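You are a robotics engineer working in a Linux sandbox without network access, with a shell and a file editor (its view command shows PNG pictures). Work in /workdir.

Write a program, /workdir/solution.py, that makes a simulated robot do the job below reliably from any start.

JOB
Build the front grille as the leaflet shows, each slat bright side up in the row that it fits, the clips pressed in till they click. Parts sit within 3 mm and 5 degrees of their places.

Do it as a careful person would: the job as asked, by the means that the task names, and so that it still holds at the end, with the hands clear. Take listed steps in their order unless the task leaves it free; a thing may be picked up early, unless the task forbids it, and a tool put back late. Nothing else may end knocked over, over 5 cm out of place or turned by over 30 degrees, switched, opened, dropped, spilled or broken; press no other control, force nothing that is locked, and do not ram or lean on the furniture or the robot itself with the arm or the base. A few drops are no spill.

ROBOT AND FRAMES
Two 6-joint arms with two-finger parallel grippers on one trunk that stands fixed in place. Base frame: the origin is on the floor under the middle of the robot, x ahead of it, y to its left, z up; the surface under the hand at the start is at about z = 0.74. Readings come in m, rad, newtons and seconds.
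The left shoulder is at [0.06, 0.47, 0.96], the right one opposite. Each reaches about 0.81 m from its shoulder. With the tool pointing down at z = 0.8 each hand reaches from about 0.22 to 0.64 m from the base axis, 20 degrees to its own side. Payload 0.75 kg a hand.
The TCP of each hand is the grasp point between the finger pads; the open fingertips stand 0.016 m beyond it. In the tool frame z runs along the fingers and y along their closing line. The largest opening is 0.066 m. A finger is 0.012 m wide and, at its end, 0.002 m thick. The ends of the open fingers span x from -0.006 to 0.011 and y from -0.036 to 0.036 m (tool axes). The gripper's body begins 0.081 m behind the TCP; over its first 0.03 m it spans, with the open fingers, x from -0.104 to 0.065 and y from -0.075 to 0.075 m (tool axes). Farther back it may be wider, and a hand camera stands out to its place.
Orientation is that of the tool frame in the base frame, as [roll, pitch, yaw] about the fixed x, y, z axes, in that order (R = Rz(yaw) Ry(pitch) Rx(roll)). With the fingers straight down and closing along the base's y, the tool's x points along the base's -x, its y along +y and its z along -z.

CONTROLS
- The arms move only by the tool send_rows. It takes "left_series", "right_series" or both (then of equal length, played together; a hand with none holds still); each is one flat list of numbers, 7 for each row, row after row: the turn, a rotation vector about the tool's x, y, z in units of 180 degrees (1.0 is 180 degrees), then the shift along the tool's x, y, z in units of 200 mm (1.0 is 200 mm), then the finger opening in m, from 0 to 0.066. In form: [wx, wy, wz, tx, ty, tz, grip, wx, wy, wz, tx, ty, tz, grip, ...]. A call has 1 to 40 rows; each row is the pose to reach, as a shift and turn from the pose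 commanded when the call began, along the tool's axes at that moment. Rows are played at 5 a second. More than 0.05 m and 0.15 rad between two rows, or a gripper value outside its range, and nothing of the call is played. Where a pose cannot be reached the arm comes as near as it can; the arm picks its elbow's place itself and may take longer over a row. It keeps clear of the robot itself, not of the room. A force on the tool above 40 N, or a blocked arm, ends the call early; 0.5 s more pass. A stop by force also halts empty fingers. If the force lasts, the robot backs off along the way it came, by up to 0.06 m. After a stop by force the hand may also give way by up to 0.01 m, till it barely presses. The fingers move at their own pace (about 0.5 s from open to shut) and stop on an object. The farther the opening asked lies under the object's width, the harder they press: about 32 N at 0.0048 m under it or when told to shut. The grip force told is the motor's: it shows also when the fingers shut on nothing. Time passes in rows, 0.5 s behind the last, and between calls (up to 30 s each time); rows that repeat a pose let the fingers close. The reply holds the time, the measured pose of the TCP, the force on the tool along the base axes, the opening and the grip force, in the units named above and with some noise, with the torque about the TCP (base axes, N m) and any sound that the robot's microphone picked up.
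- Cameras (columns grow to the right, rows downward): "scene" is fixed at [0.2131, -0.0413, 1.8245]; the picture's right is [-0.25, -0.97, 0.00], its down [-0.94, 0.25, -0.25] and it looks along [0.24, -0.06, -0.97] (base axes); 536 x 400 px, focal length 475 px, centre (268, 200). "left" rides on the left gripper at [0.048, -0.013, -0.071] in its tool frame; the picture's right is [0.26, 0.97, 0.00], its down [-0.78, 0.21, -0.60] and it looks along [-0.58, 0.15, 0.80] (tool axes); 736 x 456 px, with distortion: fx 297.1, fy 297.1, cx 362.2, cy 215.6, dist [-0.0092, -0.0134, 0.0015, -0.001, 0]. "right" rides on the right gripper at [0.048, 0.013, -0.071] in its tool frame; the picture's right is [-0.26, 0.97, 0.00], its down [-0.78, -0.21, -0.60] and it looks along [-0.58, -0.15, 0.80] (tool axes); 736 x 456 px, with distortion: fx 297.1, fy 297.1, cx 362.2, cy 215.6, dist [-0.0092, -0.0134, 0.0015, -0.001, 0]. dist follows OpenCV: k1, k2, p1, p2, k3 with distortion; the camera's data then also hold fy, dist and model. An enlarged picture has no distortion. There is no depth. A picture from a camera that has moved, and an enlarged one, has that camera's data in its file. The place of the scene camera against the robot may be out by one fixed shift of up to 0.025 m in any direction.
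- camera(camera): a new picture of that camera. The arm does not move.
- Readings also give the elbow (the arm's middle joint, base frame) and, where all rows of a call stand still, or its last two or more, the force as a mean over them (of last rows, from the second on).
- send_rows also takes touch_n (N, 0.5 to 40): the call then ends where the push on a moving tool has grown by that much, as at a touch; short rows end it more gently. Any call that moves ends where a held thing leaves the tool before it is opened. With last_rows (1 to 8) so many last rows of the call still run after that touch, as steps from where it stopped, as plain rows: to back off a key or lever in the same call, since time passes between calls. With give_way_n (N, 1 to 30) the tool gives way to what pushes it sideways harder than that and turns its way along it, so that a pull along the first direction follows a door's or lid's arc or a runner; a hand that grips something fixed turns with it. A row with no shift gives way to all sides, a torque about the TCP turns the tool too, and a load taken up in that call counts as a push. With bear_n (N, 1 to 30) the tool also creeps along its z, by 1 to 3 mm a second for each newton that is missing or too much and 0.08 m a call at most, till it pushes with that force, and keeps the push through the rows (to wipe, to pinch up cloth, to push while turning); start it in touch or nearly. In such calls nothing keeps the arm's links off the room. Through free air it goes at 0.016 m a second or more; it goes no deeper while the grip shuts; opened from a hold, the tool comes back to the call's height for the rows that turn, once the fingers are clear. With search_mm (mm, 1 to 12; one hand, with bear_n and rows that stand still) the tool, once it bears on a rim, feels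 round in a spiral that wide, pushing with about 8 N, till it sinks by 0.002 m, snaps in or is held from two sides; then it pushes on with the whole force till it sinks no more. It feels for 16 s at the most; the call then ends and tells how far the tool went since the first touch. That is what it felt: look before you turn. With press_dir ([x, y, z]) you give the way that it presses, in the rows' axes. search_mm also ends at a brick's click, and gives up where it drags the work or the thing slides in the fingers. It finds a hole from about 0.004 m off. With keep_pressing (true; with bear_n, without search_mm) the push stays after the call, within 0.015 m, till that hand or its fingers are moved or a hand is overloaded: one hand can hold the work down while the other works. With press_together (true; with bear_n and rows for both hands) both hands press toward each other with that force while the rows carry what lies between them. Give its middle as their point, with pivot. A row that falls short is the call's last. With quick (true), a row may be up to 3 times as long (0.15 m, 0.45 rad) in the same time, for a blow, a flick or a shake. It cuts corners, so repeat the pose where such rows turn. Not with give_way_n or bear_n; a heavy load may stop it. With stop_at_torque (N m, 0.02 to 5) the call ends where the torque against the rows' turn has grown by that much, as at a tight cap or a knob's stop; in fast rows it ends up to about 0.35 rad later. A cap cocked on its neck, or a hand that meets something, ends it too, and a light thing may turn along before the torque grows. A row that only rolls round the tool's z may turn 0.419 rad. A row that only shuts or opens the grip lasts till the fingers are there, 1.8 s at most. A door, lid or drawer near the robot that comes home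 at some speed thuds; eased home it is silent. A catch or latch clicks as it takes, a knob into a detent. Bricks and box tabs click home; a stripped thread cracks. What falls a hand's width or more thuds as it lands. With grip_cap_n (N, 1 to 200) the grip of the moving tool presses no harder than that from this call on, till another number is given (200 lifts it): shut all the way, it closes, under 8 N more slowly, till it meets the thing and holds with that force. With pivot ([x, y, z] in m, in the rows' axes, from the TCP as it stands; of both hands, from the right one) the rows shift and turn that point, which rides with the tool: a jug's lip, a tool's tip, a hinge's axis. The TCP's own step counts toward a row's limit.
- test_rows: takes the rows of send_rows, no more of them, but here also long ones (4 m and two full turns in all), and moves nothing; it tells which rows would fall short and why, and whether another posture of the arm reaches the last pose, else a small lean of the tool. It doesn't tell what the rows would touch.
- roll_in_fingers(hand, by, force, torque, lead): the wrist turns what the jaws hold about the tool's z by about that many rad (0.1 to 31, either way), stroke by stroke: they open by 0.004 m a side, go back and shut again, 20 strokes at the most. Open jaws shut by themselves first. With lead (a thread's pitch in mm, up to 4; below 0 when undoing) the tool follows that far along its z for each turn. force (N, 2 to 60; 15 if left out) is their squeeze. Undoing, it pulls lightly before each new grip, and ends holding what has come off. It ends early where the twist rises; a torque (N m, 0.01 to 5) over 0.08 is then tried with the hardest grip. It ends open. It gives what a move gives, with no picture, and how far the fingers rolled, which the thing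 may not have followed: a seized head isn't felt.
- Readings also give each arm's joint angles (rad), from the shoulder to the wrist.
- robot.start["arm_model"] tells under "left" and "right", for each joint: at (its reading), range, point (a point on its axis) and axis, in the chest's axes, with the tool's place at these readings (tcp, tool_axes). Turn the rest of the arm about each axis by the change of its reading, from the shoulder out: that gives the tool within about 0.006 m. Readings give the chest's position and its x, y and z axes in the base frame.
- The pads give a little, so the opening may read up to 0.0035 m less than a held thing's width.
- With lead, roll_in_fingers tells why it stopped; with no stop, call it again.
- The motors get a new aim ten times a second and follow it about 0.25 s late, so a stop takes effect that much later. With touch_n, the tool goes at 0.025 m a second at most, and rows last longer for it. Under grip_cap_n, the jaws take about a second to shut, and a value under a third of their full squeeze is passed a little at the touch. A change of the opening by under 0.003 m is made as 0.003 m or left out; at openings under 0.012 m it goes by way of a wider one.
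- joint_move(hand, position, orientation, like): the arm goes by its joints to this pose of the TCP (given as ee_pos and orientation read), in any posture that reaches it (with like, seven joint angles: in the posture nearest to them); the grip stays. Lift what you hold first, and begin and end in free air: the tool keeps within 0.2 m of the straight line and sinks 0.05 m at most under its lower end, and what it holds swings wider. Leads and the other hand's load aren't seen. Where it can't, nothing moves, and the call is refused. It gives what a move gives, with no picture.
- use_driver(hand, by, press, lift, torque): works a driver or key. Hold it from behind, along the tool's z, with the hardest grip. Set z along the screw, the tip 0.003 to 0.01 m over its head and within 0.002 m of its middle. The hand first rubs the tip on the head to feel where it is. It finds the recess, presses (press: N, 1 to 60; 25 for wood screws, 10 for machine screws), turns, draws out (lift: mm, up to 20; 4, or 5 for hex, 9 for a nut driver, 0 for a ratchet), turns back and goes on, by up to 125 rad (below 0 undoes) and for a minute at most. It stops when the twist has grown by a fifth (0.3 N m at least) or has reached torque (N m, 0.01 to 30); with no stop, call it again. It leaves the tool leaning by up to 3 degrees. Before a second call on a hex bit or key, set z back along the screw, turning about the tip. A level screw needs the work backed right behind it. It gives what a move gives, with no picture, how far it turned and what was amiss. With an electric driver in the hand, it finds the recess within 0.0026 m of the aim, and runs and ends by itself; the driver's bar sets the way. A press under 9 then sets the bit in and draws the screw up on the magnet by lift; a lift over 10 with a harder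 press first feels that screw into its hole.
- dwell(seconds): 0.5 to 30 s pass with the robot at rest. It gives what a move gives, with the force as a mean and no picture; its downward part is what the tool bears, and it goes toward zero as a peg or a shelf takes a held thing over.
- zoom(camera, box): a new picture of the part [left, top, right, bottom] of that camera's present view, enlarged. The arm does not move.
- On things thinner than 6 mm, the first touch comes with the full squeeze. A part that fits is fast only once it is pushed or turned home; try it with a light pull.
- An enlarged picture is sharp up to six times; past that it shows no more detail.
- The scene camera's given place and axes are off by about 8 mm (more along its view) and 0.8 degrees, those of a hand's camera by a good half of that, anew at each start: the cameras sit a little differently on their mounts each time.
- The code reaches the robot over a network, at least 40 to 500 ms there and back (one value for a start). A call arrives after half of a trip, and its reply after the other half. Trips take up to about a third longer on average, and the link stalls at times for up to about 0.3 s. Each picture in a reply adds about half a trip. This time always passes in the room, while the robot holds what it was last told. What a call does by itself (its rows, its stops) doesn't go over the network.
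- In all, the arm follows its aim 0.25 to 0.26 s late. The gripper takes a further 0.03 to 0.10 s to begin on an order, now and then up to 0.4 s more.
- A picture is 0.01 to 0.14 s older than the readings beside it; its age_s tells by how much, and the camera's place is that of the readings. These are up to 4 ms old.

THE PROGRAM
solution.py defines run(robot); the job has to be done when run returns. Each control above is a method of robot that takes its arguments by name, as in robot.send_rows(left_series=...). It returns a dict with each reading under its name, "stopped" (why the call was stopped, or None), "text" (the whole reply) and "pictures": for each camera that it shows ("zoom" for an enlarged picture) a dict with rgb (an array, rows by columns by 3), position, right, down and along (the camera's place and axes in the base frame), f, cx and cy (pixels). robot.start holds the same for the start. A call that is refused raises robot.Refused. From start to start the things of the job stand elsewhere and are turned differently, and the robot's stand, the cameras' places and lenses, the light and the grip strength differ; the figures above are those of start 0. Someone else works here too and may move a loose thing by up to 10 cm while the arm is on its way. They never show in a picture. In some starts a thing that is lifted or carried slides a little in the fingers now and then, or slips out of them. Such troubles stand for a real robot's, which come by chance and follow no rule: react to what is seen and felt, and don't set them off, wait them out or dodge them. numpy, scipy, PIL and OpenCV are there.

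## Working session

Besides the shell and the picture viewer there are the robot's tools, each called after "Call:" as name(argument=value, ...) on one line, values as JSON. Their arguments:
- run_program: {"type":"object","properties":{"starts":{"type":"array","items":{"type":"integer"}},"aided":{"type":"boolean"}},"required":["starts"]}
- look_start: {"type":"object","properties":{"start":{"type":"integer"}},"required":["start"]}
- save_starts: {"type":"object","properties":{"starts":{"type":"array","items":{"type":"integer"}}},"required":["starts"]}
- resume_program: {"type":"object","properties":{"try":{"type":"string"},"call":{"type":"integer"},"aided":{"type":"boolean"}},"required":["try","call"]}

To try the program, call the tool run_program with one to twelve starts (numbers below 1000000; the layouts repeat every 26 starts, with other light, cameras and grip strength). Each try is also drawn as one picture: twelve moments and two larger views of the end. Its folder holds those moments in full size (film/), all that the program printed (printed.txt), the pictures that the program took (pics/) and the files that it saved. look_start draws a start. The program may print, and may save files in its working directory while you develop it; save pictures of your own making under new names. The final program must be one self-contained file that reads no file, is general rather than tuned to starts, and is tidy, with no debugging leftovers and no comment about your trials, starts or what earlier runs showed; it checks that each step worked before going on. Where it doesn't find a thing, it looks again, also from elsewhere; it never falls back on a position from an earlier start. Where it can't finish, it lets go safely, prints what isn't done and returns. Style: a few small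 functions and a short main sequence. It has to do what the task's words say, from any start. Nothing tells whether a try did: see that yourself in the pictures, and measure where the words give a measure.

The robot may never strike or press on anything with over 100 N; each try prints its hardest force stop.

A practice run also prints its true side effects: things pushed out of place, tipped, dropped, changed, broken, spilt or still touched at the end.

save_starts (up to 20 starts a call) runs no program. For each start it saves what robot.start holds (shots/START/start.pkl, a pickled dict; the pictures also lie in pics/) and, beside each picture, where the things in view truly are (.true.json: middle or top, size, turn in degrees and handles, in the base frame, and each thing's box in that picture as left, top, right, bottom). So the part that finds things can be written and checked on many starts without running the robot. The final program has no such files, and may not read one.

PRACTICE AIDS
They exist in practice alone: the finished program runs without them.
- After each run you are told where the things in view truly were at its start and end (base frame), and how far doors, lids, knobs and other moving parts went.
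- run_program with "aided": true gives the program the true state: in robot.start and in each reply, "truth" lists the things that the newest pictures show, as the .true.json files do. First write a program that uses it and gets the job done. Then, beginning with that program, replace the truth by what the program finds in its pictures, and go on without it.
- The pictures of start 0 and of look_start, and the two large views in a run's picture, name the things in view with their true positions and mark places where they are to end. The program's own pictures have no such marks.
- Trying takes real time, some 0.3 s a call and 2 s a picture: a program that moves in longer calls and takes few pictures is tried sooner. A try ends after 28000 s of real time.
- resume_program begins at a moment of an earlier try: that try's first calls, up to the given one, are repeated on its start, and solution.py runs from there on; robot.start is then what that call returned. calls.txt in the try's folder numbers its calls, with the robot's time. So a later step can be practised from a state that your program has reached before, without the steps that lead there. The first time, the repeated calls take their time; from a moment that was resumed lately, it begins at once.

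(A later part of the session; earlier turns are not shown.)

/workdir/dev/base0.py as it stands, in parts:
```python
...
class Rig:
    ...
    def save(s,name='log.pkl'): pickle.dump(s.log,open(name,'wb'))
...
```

Call:
run_program(starts=[1171,1172,1173,1174,1175,1176,1177,1178,1179,1180,1181,1182])

```text
start 1171: the program ran to its end; ended at 1775 s after 846 calls; force stops 0; side effects: none; picture: runs/087_start1171/film.png
truly, at the start (base frame, m): grille frame middle [0.411, -0.13, 0.755], turned -92.0 degrees; shortest grille slat middle [0.44, 0.135, 0.76], turned 0.0 degrees; short grille slat middle [0.456, 0.309, 0.748], turned -174.0 degrees; medium grille slat middle [0.44, 0.095, 0.76], turned 0.0 degrees; long grille slat middle [0.44, 0.175, 0.76], turned 0.0 degrees; longest grille slat middle [0.44, 0.215, 0.76], turned 0.0 degrees; grille surround middle [0.466, -0.547, 0.747], turned -94.0 degrees; push clip middle [0.565, 0.005, 0.766], turned -89.0 degrees; push clip middle [0.569, -0.068, 0.752], turned 176.0 degrees; push clip middle [0.566, -0.105, 0.766], turned -89.0 degrees; push clip middle [0.637, -0.249, 0.747], turned 51.0 degrees; slat rest middle [0.44, 0.175, 0.746], turned 0.0 degrees; clip stand middle [0.566, -0.077, 0.757], turned -89.0 degrees
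truly, at the end (base frame, m): grille frame middle [0.413, -0.135, 0.755], turned -91.0 degrees; shortest grille slat middle [0.359, -0.133, 0.756], turned -91.0 degrees; short grille slat middle [0.386, -0.134, 0.756], turned -91.0 degrees; medium grille slat middle [0.413, -0.134, 0.756], turned -91.0 degrees; long grille slat middle [0.44, -0.136, 0.756], turned 89.0 degrees; longest grille slat middle [0.467, -0.136, 0.756], turned 89.0 degrees; grille surround middle [0.413, -0.135, 0.772], turned -91.0 degrees; push clip middle [0.502, 0.015, 0.771], turned -92.0 degrees; push clip middle [0.325, -0.247, 0.771], turned -46.0 degrees; push clip middle [0.495, -0.289, 0.771], turned -91.0 degrees; push clip middle [0.331, -0.019, 0.771], turned -145.0 degrees
Setback: the right arm was stopped: stopped in row 9 (right hand): the held thing left the tool; the commanded pose is now the measured one

start 1172: the program ran to its end; ended at 1714 s after 770 calls; force stops 0; side effects: none; picture: runs/087_start1172/film.png
truly, at the start (base frame, m): grille frame middle [0.398, -0.108, 0.755], turned -90.0 degrees; shortest grille slat middle [0.514, 0.183, 0.76], turned -1.0 degrees; short grille slat middle [0.464, 0.359, 0.748], turned -174.0 degrees; medium grille slat middle [0.484, 0.13, 0.76], turned -1.0 degrees; long grille slat middle [0.486, 0.21, 0.76], turned -1.0 degrees; longest grille slat middle [0.487, 0.25, 0.76], turned -1.0 degrees; grille surround middle [0.439, -0.549, 0.747], turned 125.0 degrees; push clip middle [0.575, 0.109, 0.747], turned -71.0 degrees; push clip middle [0.548, 0.001, 0.766], turned -89.0 degrees; push clip middle [0.549, -0.054, 0.766], turned -89.0 degrees; push clip middle [0.549, -0.109,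 0.766], turned -89.0 degrees; slat rest middle [0.486, 0.21, 0.746], turned -1.0 degrees; clip stand middle [0.548, -0.027, 0.757], turned -89.0 degrees
truly, at the end (base frame, m): grille frame middle [0.399, -0.113, 0.755], turned -90.0 degrees; shortest grille slat middle [0.345, -0.114, 0.756], turned -90.0 degrees; short grille slat middle [0.372, -0.113, 0.756], turned -90.0 degrees; medium grille slat middle [0.399, -0.113, 0.756], turned -90.0 degrees; long grille slat middle [0.426, -0.113, 0.756], turned -90.0 degrees; longest grille slat middle [0.453, -0.113, 0.756], turned -90.0 degrees; grille surround middle [0.399, -0.113, 0.772], turned -90.0 degrees; push clip middle [0.484, -0.265, 0.771], turned -82.0 degrees; push clip middle [0.314, 0.001, 0.771], turned -73.0 degrees; push clip middle [0.314, -0.228, 0.771], turned -72.0 degrees

start 1173: the program ran to its end; ended at 2157 s after 1022 calls; force stops 0; side effects: none; picture: runs/087_start1173/film.png
truly, at the start (base frame, m): grille frame middle [0.438, -0.104, 0.755], turned -99.0 degrees; shortest grille slat middle [0.49, 0.185, 0.76], turned 0.0 degrees; short grille slat middle [0.489, 0.404, 0.748], turned 26.0 degrees; medium grille slat middle [0.49, 0.145, 0.76], turned 0.0 degrees; long grille slat middle [0.49, 0.225, 0.76], turned 0.0 degrees; longest grille slat middle [0.49, 0.265, 0.76], turned 0.0 degrees; grille surround middle [0.575, -0.546, 0.747], turned -11.0 degrees; push clip middle [0.64, 0.028, 0.747], turned -10.0 degrees; push clip middle [0.617, -0.162, 0.766], turned -82.0 degrees; push clip middle [0.598, -0.204, 0.75], turned -129.0 degrees; push clip middle [0.616, -0.273, 0.752], turned 54.0 degrees; clip stand middle [0.621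, -0.189, 0.757], turned -82.0 degrees; slat rest middle [0.49, 0.225, 0.746], turned 0.0 degrees
truly, at the end (base frame, m): grille frame middle [0.439, -0.106, 0.755], turned -98.0 degrees; shortest grille slat middle [0.386, -0.098, 0.756], turned -98.0 degrees; short grille slat middle [0.413, -0.102, 0.756], turned 82.0 degrees; medium grille slat middle [0.439, -0.107, 0.756], turned -98.0 degrees; long grille slat middle [0.466, -0.111, 0.756], turned -98.0 degrees; longest grille slat middle [0.492, -0.114, 0.756], turned 82.0 degrees; grille surround middle [0.44, -0.106, 0.772], turned -98.0 degrees; push clip middle [0.545, 0.032, 0.771], turned 138.0 degrees; push clip middle [0.502, -0.268, 0.771], turned -77.0 degrees; push clip middle [0.339, -0.207, 0.771], turned -90.0 degrees; push clip middle [0.372, 0.019, 0.771], turned -146.0 degrees
Setback: the clip is askew in the fingers
Setback: the clip is askew in the fingers

start 1174: the program ran to its end; ended at 1919 s after 866 calls; force stops 0; side effects: none; picture: runs/087_start1174/film.png
truly, at the start (base frame, m): grille frame middle [0.392, -0.135, 0.755], turned -89.0 degrees; shortest grille slat middle [0.443, 0.145, 0.76], turned -4.0 degrees; short grille slat middle [0.527, 0.285, 0.748], turned 160.0 degrees; medium grille slat middle [0.44, 0.105, 0.76], turned -4.0 degrees; long grille slat middle [0.446, 0.185, 0.76], turned -4.0 degrees; longest grille slat middle [0.449, 0.225, 0.76], turned -4.0 degrees; grille surround middle [0.517, -0.565, 0.747], turned -147.0 degrees; push clip middle [0.622, 0.029, 0.747], turned 145.0 degrees; push clip middle [0.583, -0.112, 0.752], turned 171.0 degrees; push clip middle [0.569, -0.145, 0.766], turned -108.0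 degrees; push clip middle [0.591, -0.262, 0.747], turned 133.0 degrees; slat rest middle [0.446, 0.185, 0.746], turned -4.0 degrees; clip stand middle [0.577, -0.119, 0.757], turned -108.0 degrees
truly, at the end (base frame, m): grille frame middle [0.393, -0.134, 0.755], turned -89.0 degrees; shortest grille slat middle [0.339, -0.135, 0.756], turned -88.0 degrees; short grille slat middle [0.366, -0.134, 0.756], turned 91.0 degrees; medium grille slat middle [0.392, -0.133, 0.756], turned -89.0 degrees; long grille slat middle [0.42, -0.133, 0.756], turned -89.0 degrees; longest grille slat middle [0.446, -0.133, 0.756], turned 91.0 degrees; grille surround middle [0.393, -0.134, 0.772], turned -89.0 degrees; push clip middle [0.481, -0.283, 0.771], turned -30.0 degrees; push clip middle [0.31, -0.25, 0.771], turned 117.0 degrees; push clip middle [0.305, -0.022, 0.771], turned -56.0 degrees; push clip middle [0.474, 0.02, 0.771], turned -55.0 degrees

start 1175: the program ran to its end; ended at 1711 s after 793 calls; force stops 0; side effects: none; picture: runs/087_start1175/film.png
truly, at the start (base frame, m): grille frame middle [0.425, -0.113, 0.755], turned -94.0 degrees; shortest grille slat middle [0.416, 0.201, 0.76], turned -9.0 degrees; short grille slat middle [0.434, 0.32, 0.76], turned -9.0 degrees; medium grille slat middle [0.41, 0.161, 0.76], turned -9.0 degrees; long grille slat middle [0.422, 0.241, 0.76], turned -9.0 degrees; longest grille slat middle [0.428, 0.28, 0.76], turned -9.0 degrees; grille surround middle [0.499, -0.449, 0.747], turned 180.0 degrees; push clip middle [0.614, -0.02, 0.766], turned -90.0 degrees; push clip middle [0.614, -0.075, 0.766], turned -90.0 degrees; push clip middle [0.615, -0.13, 0.766], turned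 -90.0 degrees; push clip middle [0.579, -0.262, 0.747], turned 1.0 degrees; slat rest middle [0.422, 0.241, 0.746], turned -9.0 degrees; clip stand middle [0.614, -0.102, 0.757], turned -90.0 degrees
truly, at the end (base frame, m): grille frame middle [0.427, -0.112, 0.755], turned -94.0 degrees; shortest grille slat middle [0.372, -0.108, 0.756], turned 86.0 degrees; short grille slat middle [0.399, -0.11, 0.756], turned 86.0 degrees; medium grille slat middle [0.426, -0.112, 0.756], turned -94.0 degrees; long grille slat middle [0.453, -0.115, 0.756], turned 86.0 degrees; longest grille slat middle [0.48, -0.117, 0.756], turned 86.0 degrees; grille surround middle [0.427, -0.112, 0.772], turned -94.0 degrees; push clip middle [0.351, 0.008, 0.771], turned -59.0 degrees; push clip middle [0.333, -0.22, 0.771], turned -77.0 degrees

start 1176: the program ran to its end; ended at 1875 s after 900 calls; force stops 0; side effects: none; picture: runs/087_start1176/film.png
truly, at the start (base frame, m): grille frame middle [0.446, -0.086, 0.755], turned -85.0 degrees; shortest grille slat middle [0.414, 0.229, 0.76], turned -4.0 degrees; short grille slat middle [0.422, 0.349, 0.76], turned -4.0 degrees; medium grille slat middle [0.411, 0.189, 0.76], turned -4.0 degrees; long grille slat middle [0.417, 0.269, 0.76], turned -4.0 degrees; longest grille slat middle [0.42, 0.309, 0.76], turned -4.0 degrees; grille surround middle [0.485, -0.438, 0.747], turned 178.0 degrees; push clip middle [0.604, 0.002, 0.749], turned -23.0 degrees; push clip middle [0.585, -0.238, 0.747], turned 178.0 degrees; push clip middle [0.623, -0.264, 0.747], turned 164.0 degrees; slat rest middle [0.417, 0.269, 0.746], turned -4.0 degrees; clip stand middle [0.62, -0.1, 0.757], turned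 -90.0 degrees
truly, at the end (base frame, m): grille frame middle [0.444, -0.085, 0.755], turned -84.0 degrees; shortest grille slat middle [0.391, -0.09, 0.756], turned 96.0 degrees; short grille slat middle [0.417, -0.087, 0.756], turned 96.0 degrees; medium grille slat middle [0.444, -0.085, 0.756], turned 96.0 degrees; long grille slat middle [0.472, -0.082, 0.756], turned 96.0 degrees; longest grille slat middle [0.498, -0.08, 0.756], turned 96.0 degrees; grille surround middle [0.445, -0.085, 0.772], turned -84.0 degrees; push clip middle [0.545, -0.227, 0.771], turned -43.0 degrees; push clip middle [0.348, 0.02, 0.771], turned -51.0 degrees; push clip middle [0.513, 0.075, 0.771], turned 86.0 degrees

start 1177: the program ran to its end; ended at 1561 s after 803 calls; force stops 0; side effects: none; picture: runs/087_start1177/film.png
truly, at the start (base frame, m): grille frame middle [0.445, -0.113, 0.755], turned -91.0 degrees; shortest grille slat middle [0.491, 0.236, 0.76], turned 11.0 degrees; short grille slat middle [0.449, 0.445, 0.755], turned -31.0 degrees; medium grille slat middle [0.499, 0.197, 0.76], turned 11.0 degrees; long grille slat middle [0.483, 0.275, 0.76], turned 11.0 degrees; longest grille slat middle [0.475, 0.315, 0.76], turned 11.0 degrees; grille surround middle [0.593, -0.46, 0.747], turned -170.0 degrees; push clip middle [0.618, 0.06, 0.747], turned -29.0 degrees; push clip middle [0.631, -0.098, 0.766], turned -75.0 degrees; push clip middle [0.645, -0.152, 0.766], turned -75.0 degrees; push clip middle [0.659, -0.205, 0.766], turned -75.0 degrees; clip stand middle [0.638, -0.125, 0.757], turned -75.0 degrees; slat rest middle [0.483, 0.275, 0.746], turned 11.0 degrees
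truly, at the end (base frame, m): grille frame middle [0.446, -0.113, 0.755], turned -91.0 degrees; shortest grille slat middle [0.392, -0.111, 0.756], turned 89.0 degrees; short grille slat middle [0.419, -0.112, 0.756], turned 89.0 degrees; medium grille slat middle [0.446, -0.112, 0.756], turned -91.0 degrees; long grille slat middle [0.473, -0.114, 0.756], turned 89.0 degrees; longest grille slat middle [0.5, -0.115, 0.756], turned 89.0 degrees; grille surround middle [0.446, -0.113, 0.772], turned -91.0 degrees; push clip middle [0.534, 0.037, 0.771], turned 97.0 degrees; push clip middle [0.358, -0.225, 0.771], turned -106.0 degrees; push clip middle [0.528, -0.266, 0.771], turned -50.0 degrees; push clip middle [0.363, 0.003, 0.771], turned -31.0 degrees

start 1178: the program ran to its end; ended at 1878 s after 908 calls; force stops 0; side effects: none; picture: runs/087_start1178/film.png
truly, at the start (base frame, m): grille frame middle [0.417, -0.087, 0.755], turned -84.0 degrees; shortest grille slat middle [0.522, 0.175, 0.76], turned 178.0 degrees; short grille slat middle [0.47, 0.396, 0.748], turned -27.0 degrees; medium grille slat middle [0.441, 0.151, 0.76], turned -1.0 degrees; long grille slat middle [0.442, 0.231, 0.76], turned -1.0 degrees; longest grille slat middle [0.442, 0.271, 0.76], turned -1.0 degrees; grille surround middle [0.648, -0.423, 0.747], turned 0.0 degrees; push clip middle [0.576, 0.012, 0.747], turned -93.0 degrees; push clip middle [0.636, -0.114, 0.752], turned -70.0 degrees; push clip middle [0.637, -0.136, 0.752], turned -18.0 degrees; push clip middle [0.625, -0.21, 0.752], turned 63.0 degrees; slat rest middle [0.442, 0.231, 0.746], turned -1.0 degrees; clip stand middle [0.644, -0.122, 0.757], turned -92.0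 degrees
truly, at the end (base frame, m): grille frame middle [0.419, -0.089, 0.755], turned -83.0 degrees; shortest grille slat middle [0.365, -0.096, 0.756], turned 97.0 degrees; short grille slat middle [0.392, -0.092, 0.756], turned 97.0 degrees; medium grille slat middle [0.419, -0.089, 0.756], turned -83.0 degrees; long grille slat middle [0.445, -0.085, 0.756], turned 97.0 degrees; longest grille slat middle [0.472, -0.082, 0.756], turned 97.0 degrees; grille surround middle [0.419, -0.089, 0.772], turned -83.0 degrees; push clip middle [0.32, 0.013, 0.771], turned 25.0 degrees; push clip middle [0.349, -0.213, 0.771], turned -102.0 degrees; push clip middle [0.484, 0.072, 0.771], turned 174.0 degrees
Setback: the clip is askew in the fingers

start 1179: the program ran to its end; ended at 1437 s after 726 calls; force stops 0; side effects: none; picture: runs/087_start1179/film.png
truly, at the start (base frame, m): grille frame middle [0.367, 0.008, 0.755], turned -91.0 degrees; shortest grille slat middle [0.456, 0.327, 0.76], turned 9.0 degrees; short grille slat middle [0.436, 0.465, 0.756], turned -178.0 degrees; medium grille slat middle [0.462, 0.288, 0.76], turned 9.0 degrees; long grille slat middle [0.449, 0.367, 0.76], turned 9.0 degrees; longest grille slat middle [0.443, 0.406, 0.76], turned 9.0 degrees; grille surround middle [0.463, -0.355, 0.747], turned 175.0 degrees; push clip middle [0.541, 0.1, 0.747], turned -32.0 degrees; push clip middle [0.552, -0.014, 0.766], turned -96.0 degrees; push clip middle [0.546, -0.069, 0.766], turned -96.0 degrees; push clip middle [0.541, -0.124, 0.766], turned -96.0 degrees; slat rest middle [0.449, 0.367, 0.746], turned 9.0 degrees; clip stand middle [0.549, -0.042, 0.757], turned -96.0 degrees; leaflet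 middle [0.76, 0.057, 0.873], turned -80.0 degrees
truly, at the end (base frame, m): grille frame middle [0.369, 0.003, 0.755], turned -91.0 degrees; shortest grille slat middle [0.315, 0.005, 0.756], turned -91.0 degrees; short grille slat middle [0.342, 0.005, 0.756], turned 89.0 degrees; medium grille slat middle [0.368, 0.004, 0.756], turned -91.0 degrees; long grille slat middle [0.396, 0.002, 0.756], turned -91.0 degrees; longest grille slat middle [0.422, 0.003, 0.756], turned -91.0 degrees; grille surround middle [0.369, 0.003, 0.772], turned -91.0 degrees; push clip middle [0.456, 0.154, 0.771], turned 134.0 degrees; push clip middle [0.451, -0.15, 0.771], turned -118.0 degrees; push clip middle [0.286, 0.119, 0.771], turned -77.0 degrees; push clip middle [0.282, -0.109, 0.771], turned -73.0 degrees

start 1180: the program ran to its end; ended at 2233 s after 924 calls; force stops 0; side effects: none; picture: runs/087_start1180/film.png
truly, at the start (base frame, m): grille frame middle [0.385, 0.045, 0.755], turned -81.0 degrees; shortest grille slat middle [0.477, 0.347, 0.76], turned -6.0 degrees; short grille slat middle [0.43, 0.524, 0.748], turned 2.0 degrees; medium grille slat middle [0.473, 0.308, 0.76], turned -6.0 degrees; long grille slat middle [0.481, 0.387, 0.76], turned -6.0 degrees; longest grille slat middle [0.485, 0.427, 0.76], turned -6.0 degrees; grille surround middle [0.476, -0.414, 0.747], turned 11.0 degrees; push clip middle [0.599, 0.155, 0.747], turned 83.0 degrees; push clip middle [0.603, 0.054, 0.752], turned -177.0 degrees; push clip middle [0.613, -0.018, 0.766], turned -86.0 degrees; push clip middle [0.617, -0.073, 0.766], turned -86.0 degrees; slat rest middle [0.481, 0.387, 0.746], turned -6.0 degrees; clip stand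 middle [0.611, 0.009, 0.757], turned -86.0 degrees
truly, at the end (base frame, m): grille frame middle [0.385, 0.048, 0.755], turned -81.0 degrees; shortest grille slat middle [0.331, 0.04, 0.756], turned -81.0 degrees; short grille slat middle [0.358, 0.044, 0.756], turned -81.0 degrees; medium grille slat middle [0.385, 0.048, 0.756], turned -81.0 degrees; long grille slat middle [0.412, 0.053, 0.756], turned -81.0 degrees; longest grille slat middle [0.438, 0.056, 0.756], turned -81.0 degrees; grille surround middle [0.385, 0.048, 0.772], turned -81.0 degrees
Setback: the part slipped out of the fingers

start 1181: the program ran to its end; ended at 2032 s after 981 calls; force stops 0; side effects: none; picture: runs/087_start1181/film.png
truly, at the start (base frame, m): grille frame middle [0.405, -0.167, 0.755], turned -95.0 degrees; shortest grille slat middle [0.448, 0.176, 0.76], turned -15.0 degrees; short grille slat middle [0.48, 0.292, 0.76], turned -15.0 degrees; medium grille slat middle [0.438, 0.137, 0.76], turned -15.0 degrees; long grille slat middle [0.459, 0.214, 0.76], turned -15.0 degrees; longest grille slat middle [0.469, 0.253, 0.76], turned -15.0 degrees; grille surround middle [0.554, -0.559, 0.747], turned 6.0 degrees; push clip middle [0.569, -0.054, 0.747], turned -52.0 degrees; push clip middle [0.605, -0.174, 0.752], turned 130.0 degrees; push clip middle [0.604, -0.229, 0.766], turned -77.0 degrees; push clip middle [0.631, -0.259, 0.752], turned 130.0 degrees; slat rest middle [0.459, 0.214, 0.746], turned -15.0 degrees; clip stand middle [0.598, -0.203, 0.757], turned -77.0 degrees
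truly, at the end (base frame, m): grille frame middle [0.404, -0.17, 0.755], turned -95.0 degrees; shortest grille slat middle [0.351, -0.164, 0.756], turned -95.0 degrees; short grille slat middle [0.377, -0.167, 0.756], turned 85.0 degrees; medium grille slat middle [0.404, -0.17, 0.756], turned -95.0 degrees; long grille slat middle [0.431, -0.172, 0.756], turned -95.0 degrees; longest grille slat middle [0.458, -0.174, 0.756], turned -95.0 degrees; grille surround middle [0.404, -0.169, 0.772], turned -95.0 degrees; push clip middle [0.503, -0.026, 0.771], turned -83.0 degrees; push clip middle [0.475, -0.329, 0.771], turned 7.0 degrees; push clip middle [0.33, -0.048, 0.771], turned -24.0 degrees; push clip middle [0.309, -0.275, 0.771], turned 103.0 degrees

start 1182: the program ran to its end; ended at 1550 s after 756 calls; force stops 0; side effects: none; picture: runs/087_start1182/film.png
truly, at the start (base frame, m): grille frame middle [0.383, -0.077, 0.755], turned -92.0 degrees; shortest grille slat middle [0.511, 0.201, 0.76], turned 7.0 degrees; short grille slat middle [0.442, 0.444, 0.748], turned 179.0 degrees; medium grille slat middle [0.516, 0.161, 0.76], turned 7.0 degrees; long grille slat middle [0.506, 0.24, 0.76], turned 7.0 degrees; longest grille slat middle [0.501, 0.28, 0.76], turned 7.0 degrees; grille surround middle [0.507, -0.501, 0.747], turned -150.0 degrees; push clip middle [0.6, 0.049, 0.747], turned -29.0 degrees; push clip middle [0.577, -0.047, 0.752], turned 54.0 degrees; push clip middle [0.612, -0.109, 0.766], turned -60.0 degrees; push clip middle [0.64, -0.156, 0.766], turned -60.0 degrees; clip stand middle [0.599, -0.085, 0.757], turned -60.0 degrees; slat rest middle [0.506, 0.24, 0.746], turned 7.0 degrees
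truly, at the end (base frame, m): grille frame middle [0.384, -0.077, 0.755], turned -92.0 degrees; shortest grille slat middle [0.33, -0.075, 0.756], turned -92.0 degrees; short grille slat middle [0.357, -0.076, 0.756], turned -92.0 degrees; medium grille slat middle [0.384, -0.077, 0.756], turned -92.0 degrees; long grille slat middle [0.411, -0.077, 0.756], turned -92.0 degrees; longest grille slat middle [0.438, -0.078, 0.756], turned -92.0 degrees; grille surround middle [0.384, -0.077, 0.772], turned -92.0 degrees; push clip middle [0.474, 0.072, 0.771], turned -157.0 degrees; push clip middle [0.296, -0.189, 0.771], turned -41.0 degrees; push clip middle [0.303, 0.04, 0.771], turned -20.0 degrees; push clip middle [0.465, -0.231, 0.771], turned -65.0 degrees
```

```bash
cd /workdir && cat > dev/ends.py <<'EOF'
import sys,glob,json,numpy as np
from PIL import Image, ImageDraw
run=sys.argv[1]; ds=sorted(glob.glob(f'runs/{run}_start*'))
o=Image.new('RGB',(4*480,3*400))
for i,d in enumerate(ds):
    f=Image.open(sorted(glob.glob(d+'/film/11_*'))[0]).convert('RGB')
    f=f.crop((80,0,560,400)); ImageDraw.Draw(f).text((4,4),d[-4:],fill='red'); o.paste(f,((i%4)*480,(i//4)*400))
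o.save('tmp/ends.png')
EOF
python3 dev/ends.py 087; ls runs/087_start1180/pics | head -8; cat runs/087_start1180/pics/$(ls runs/087_start1180/pics | grep zoom.json | head -1)
```

```text
000_left.json
000_left.png
000_right.json
000_right.png
000_scene.json
000_scene.png
004_zoom.json
004_zoom.png
{"position": [0.2602, -0.152, 1.9237], "right": [0.7065, -0.7078, 0.0], "down": [-0.6976, -0.6963, -0.169], "along": [0.1196, 0.1194, -0.9856], "f": 732.2, "cx": 536.0, "cy": 400.0, "age_s": 0.024}
```

View /workdir/tmp/ends.png

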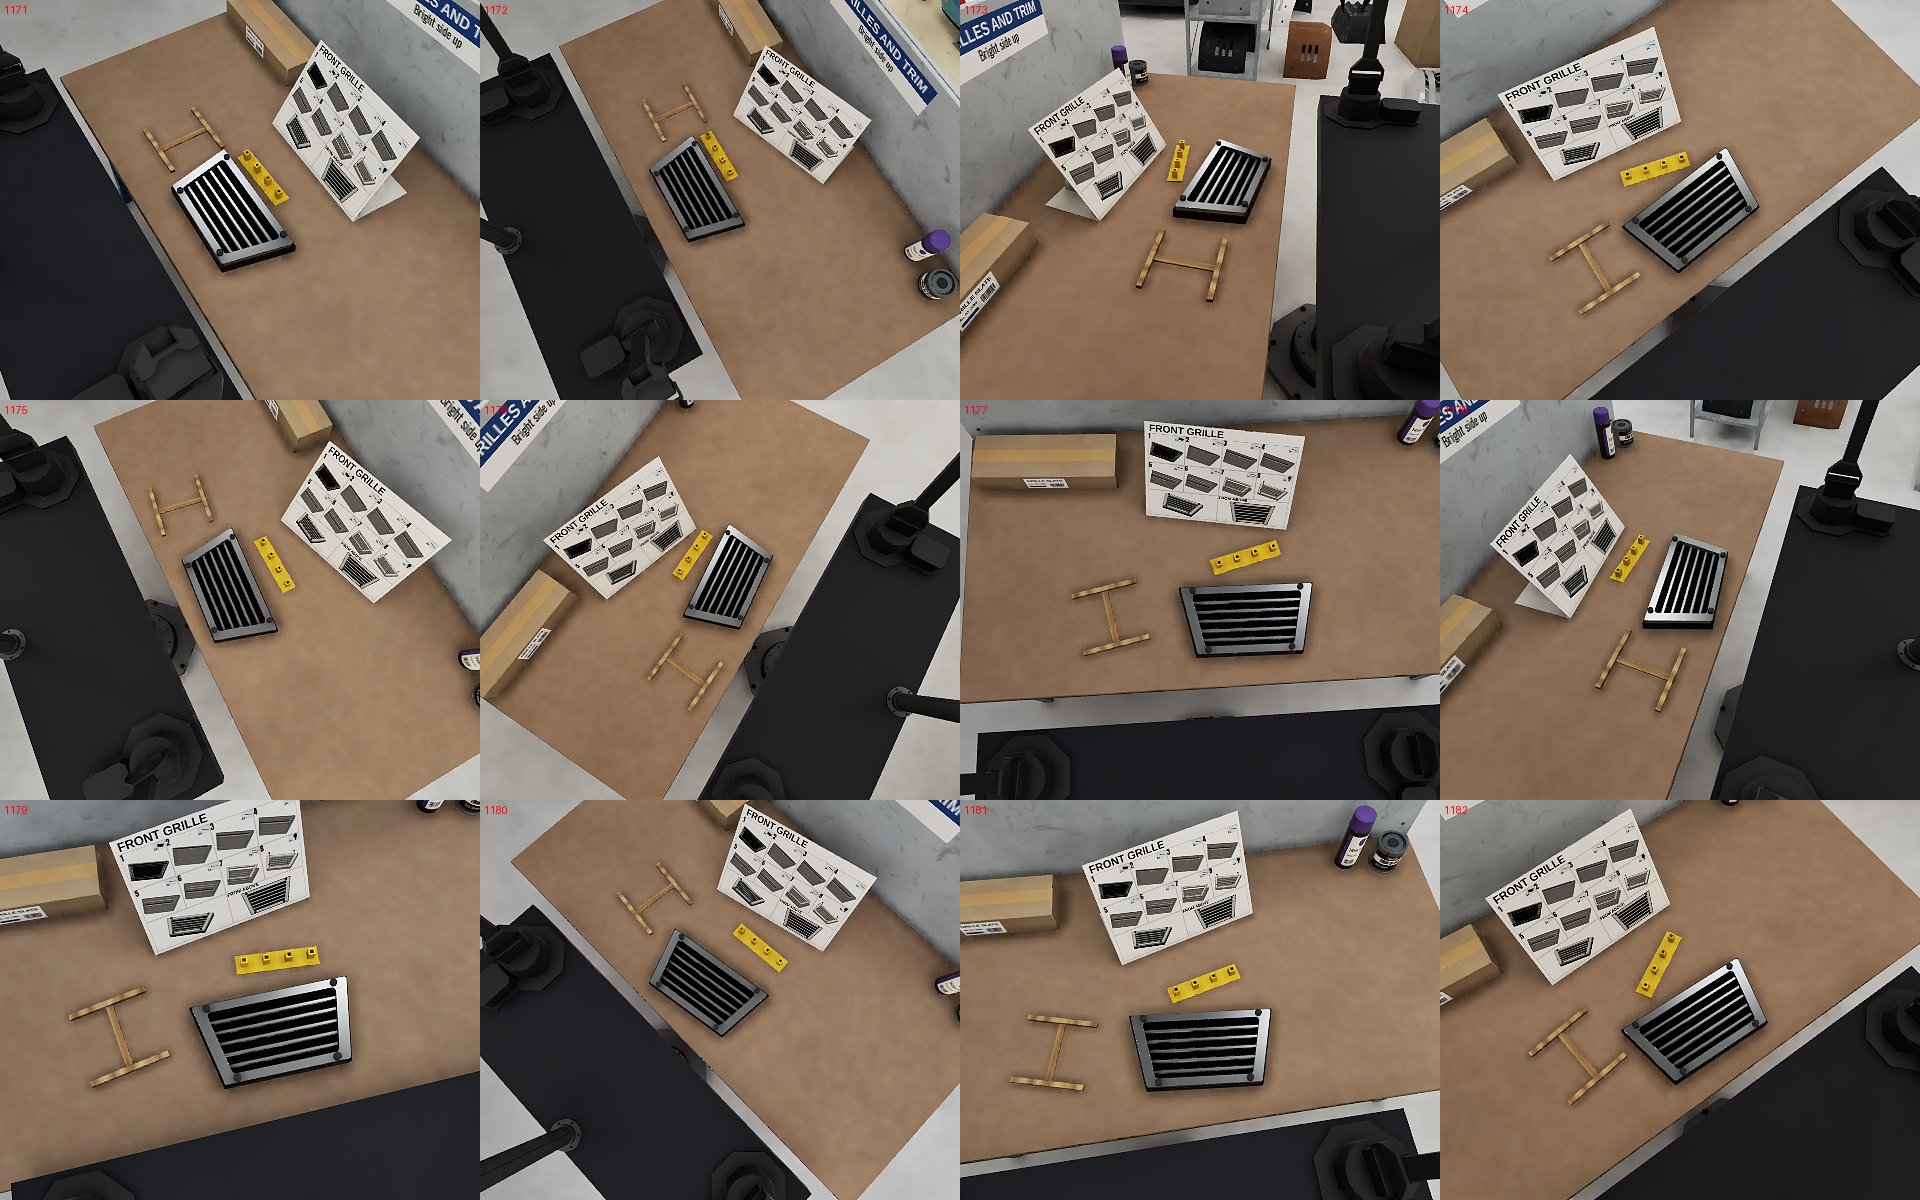

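```bash
cd /workdir && python3 - <<'EOF'
import glob,numpy as np
from PIL import Image, ImageDraw
c={1172:(698-480,188),1175:(230,585-400),1176:(728-480,577-400),1178:(1685-1440,582-400),1180:(709-480,982-800)}
o=Image.new('RGB',(3*600,2*600))
for i,(s,(x,y)) in enumerate(c.items()):
    f=Image.open(sorted(glob.glob(f'runs/087_start{s}/film/11_*'))[0]).convert('RGB').crop((x+80-66,y-66,x+80+66,y+66)).resize((600,600),Image.LANCZOS)
    f=Image.fromarray(np.uint8(255*(np.array(f)/255)**0.6)); ImageDraw.Draw(f).text((4,4),str(s),fill='red'); o.paste(f,((i%3)*600,(i//3)*600))
p=[q for q in sorted(glob.glob('runs/087_start1180/pics/*.png'),key=lambda q:int(q.split('/')[-1].split('_')[0])) if 'zoom' not in q][-3:-1]
for k,q in enumerate(p): o.paste(Image.open(q).convert('RGB').resize((484,300)),(1250,600+300*k))
o.save('tmp/ends2.png')
EOF
```

```text
(no output)
```

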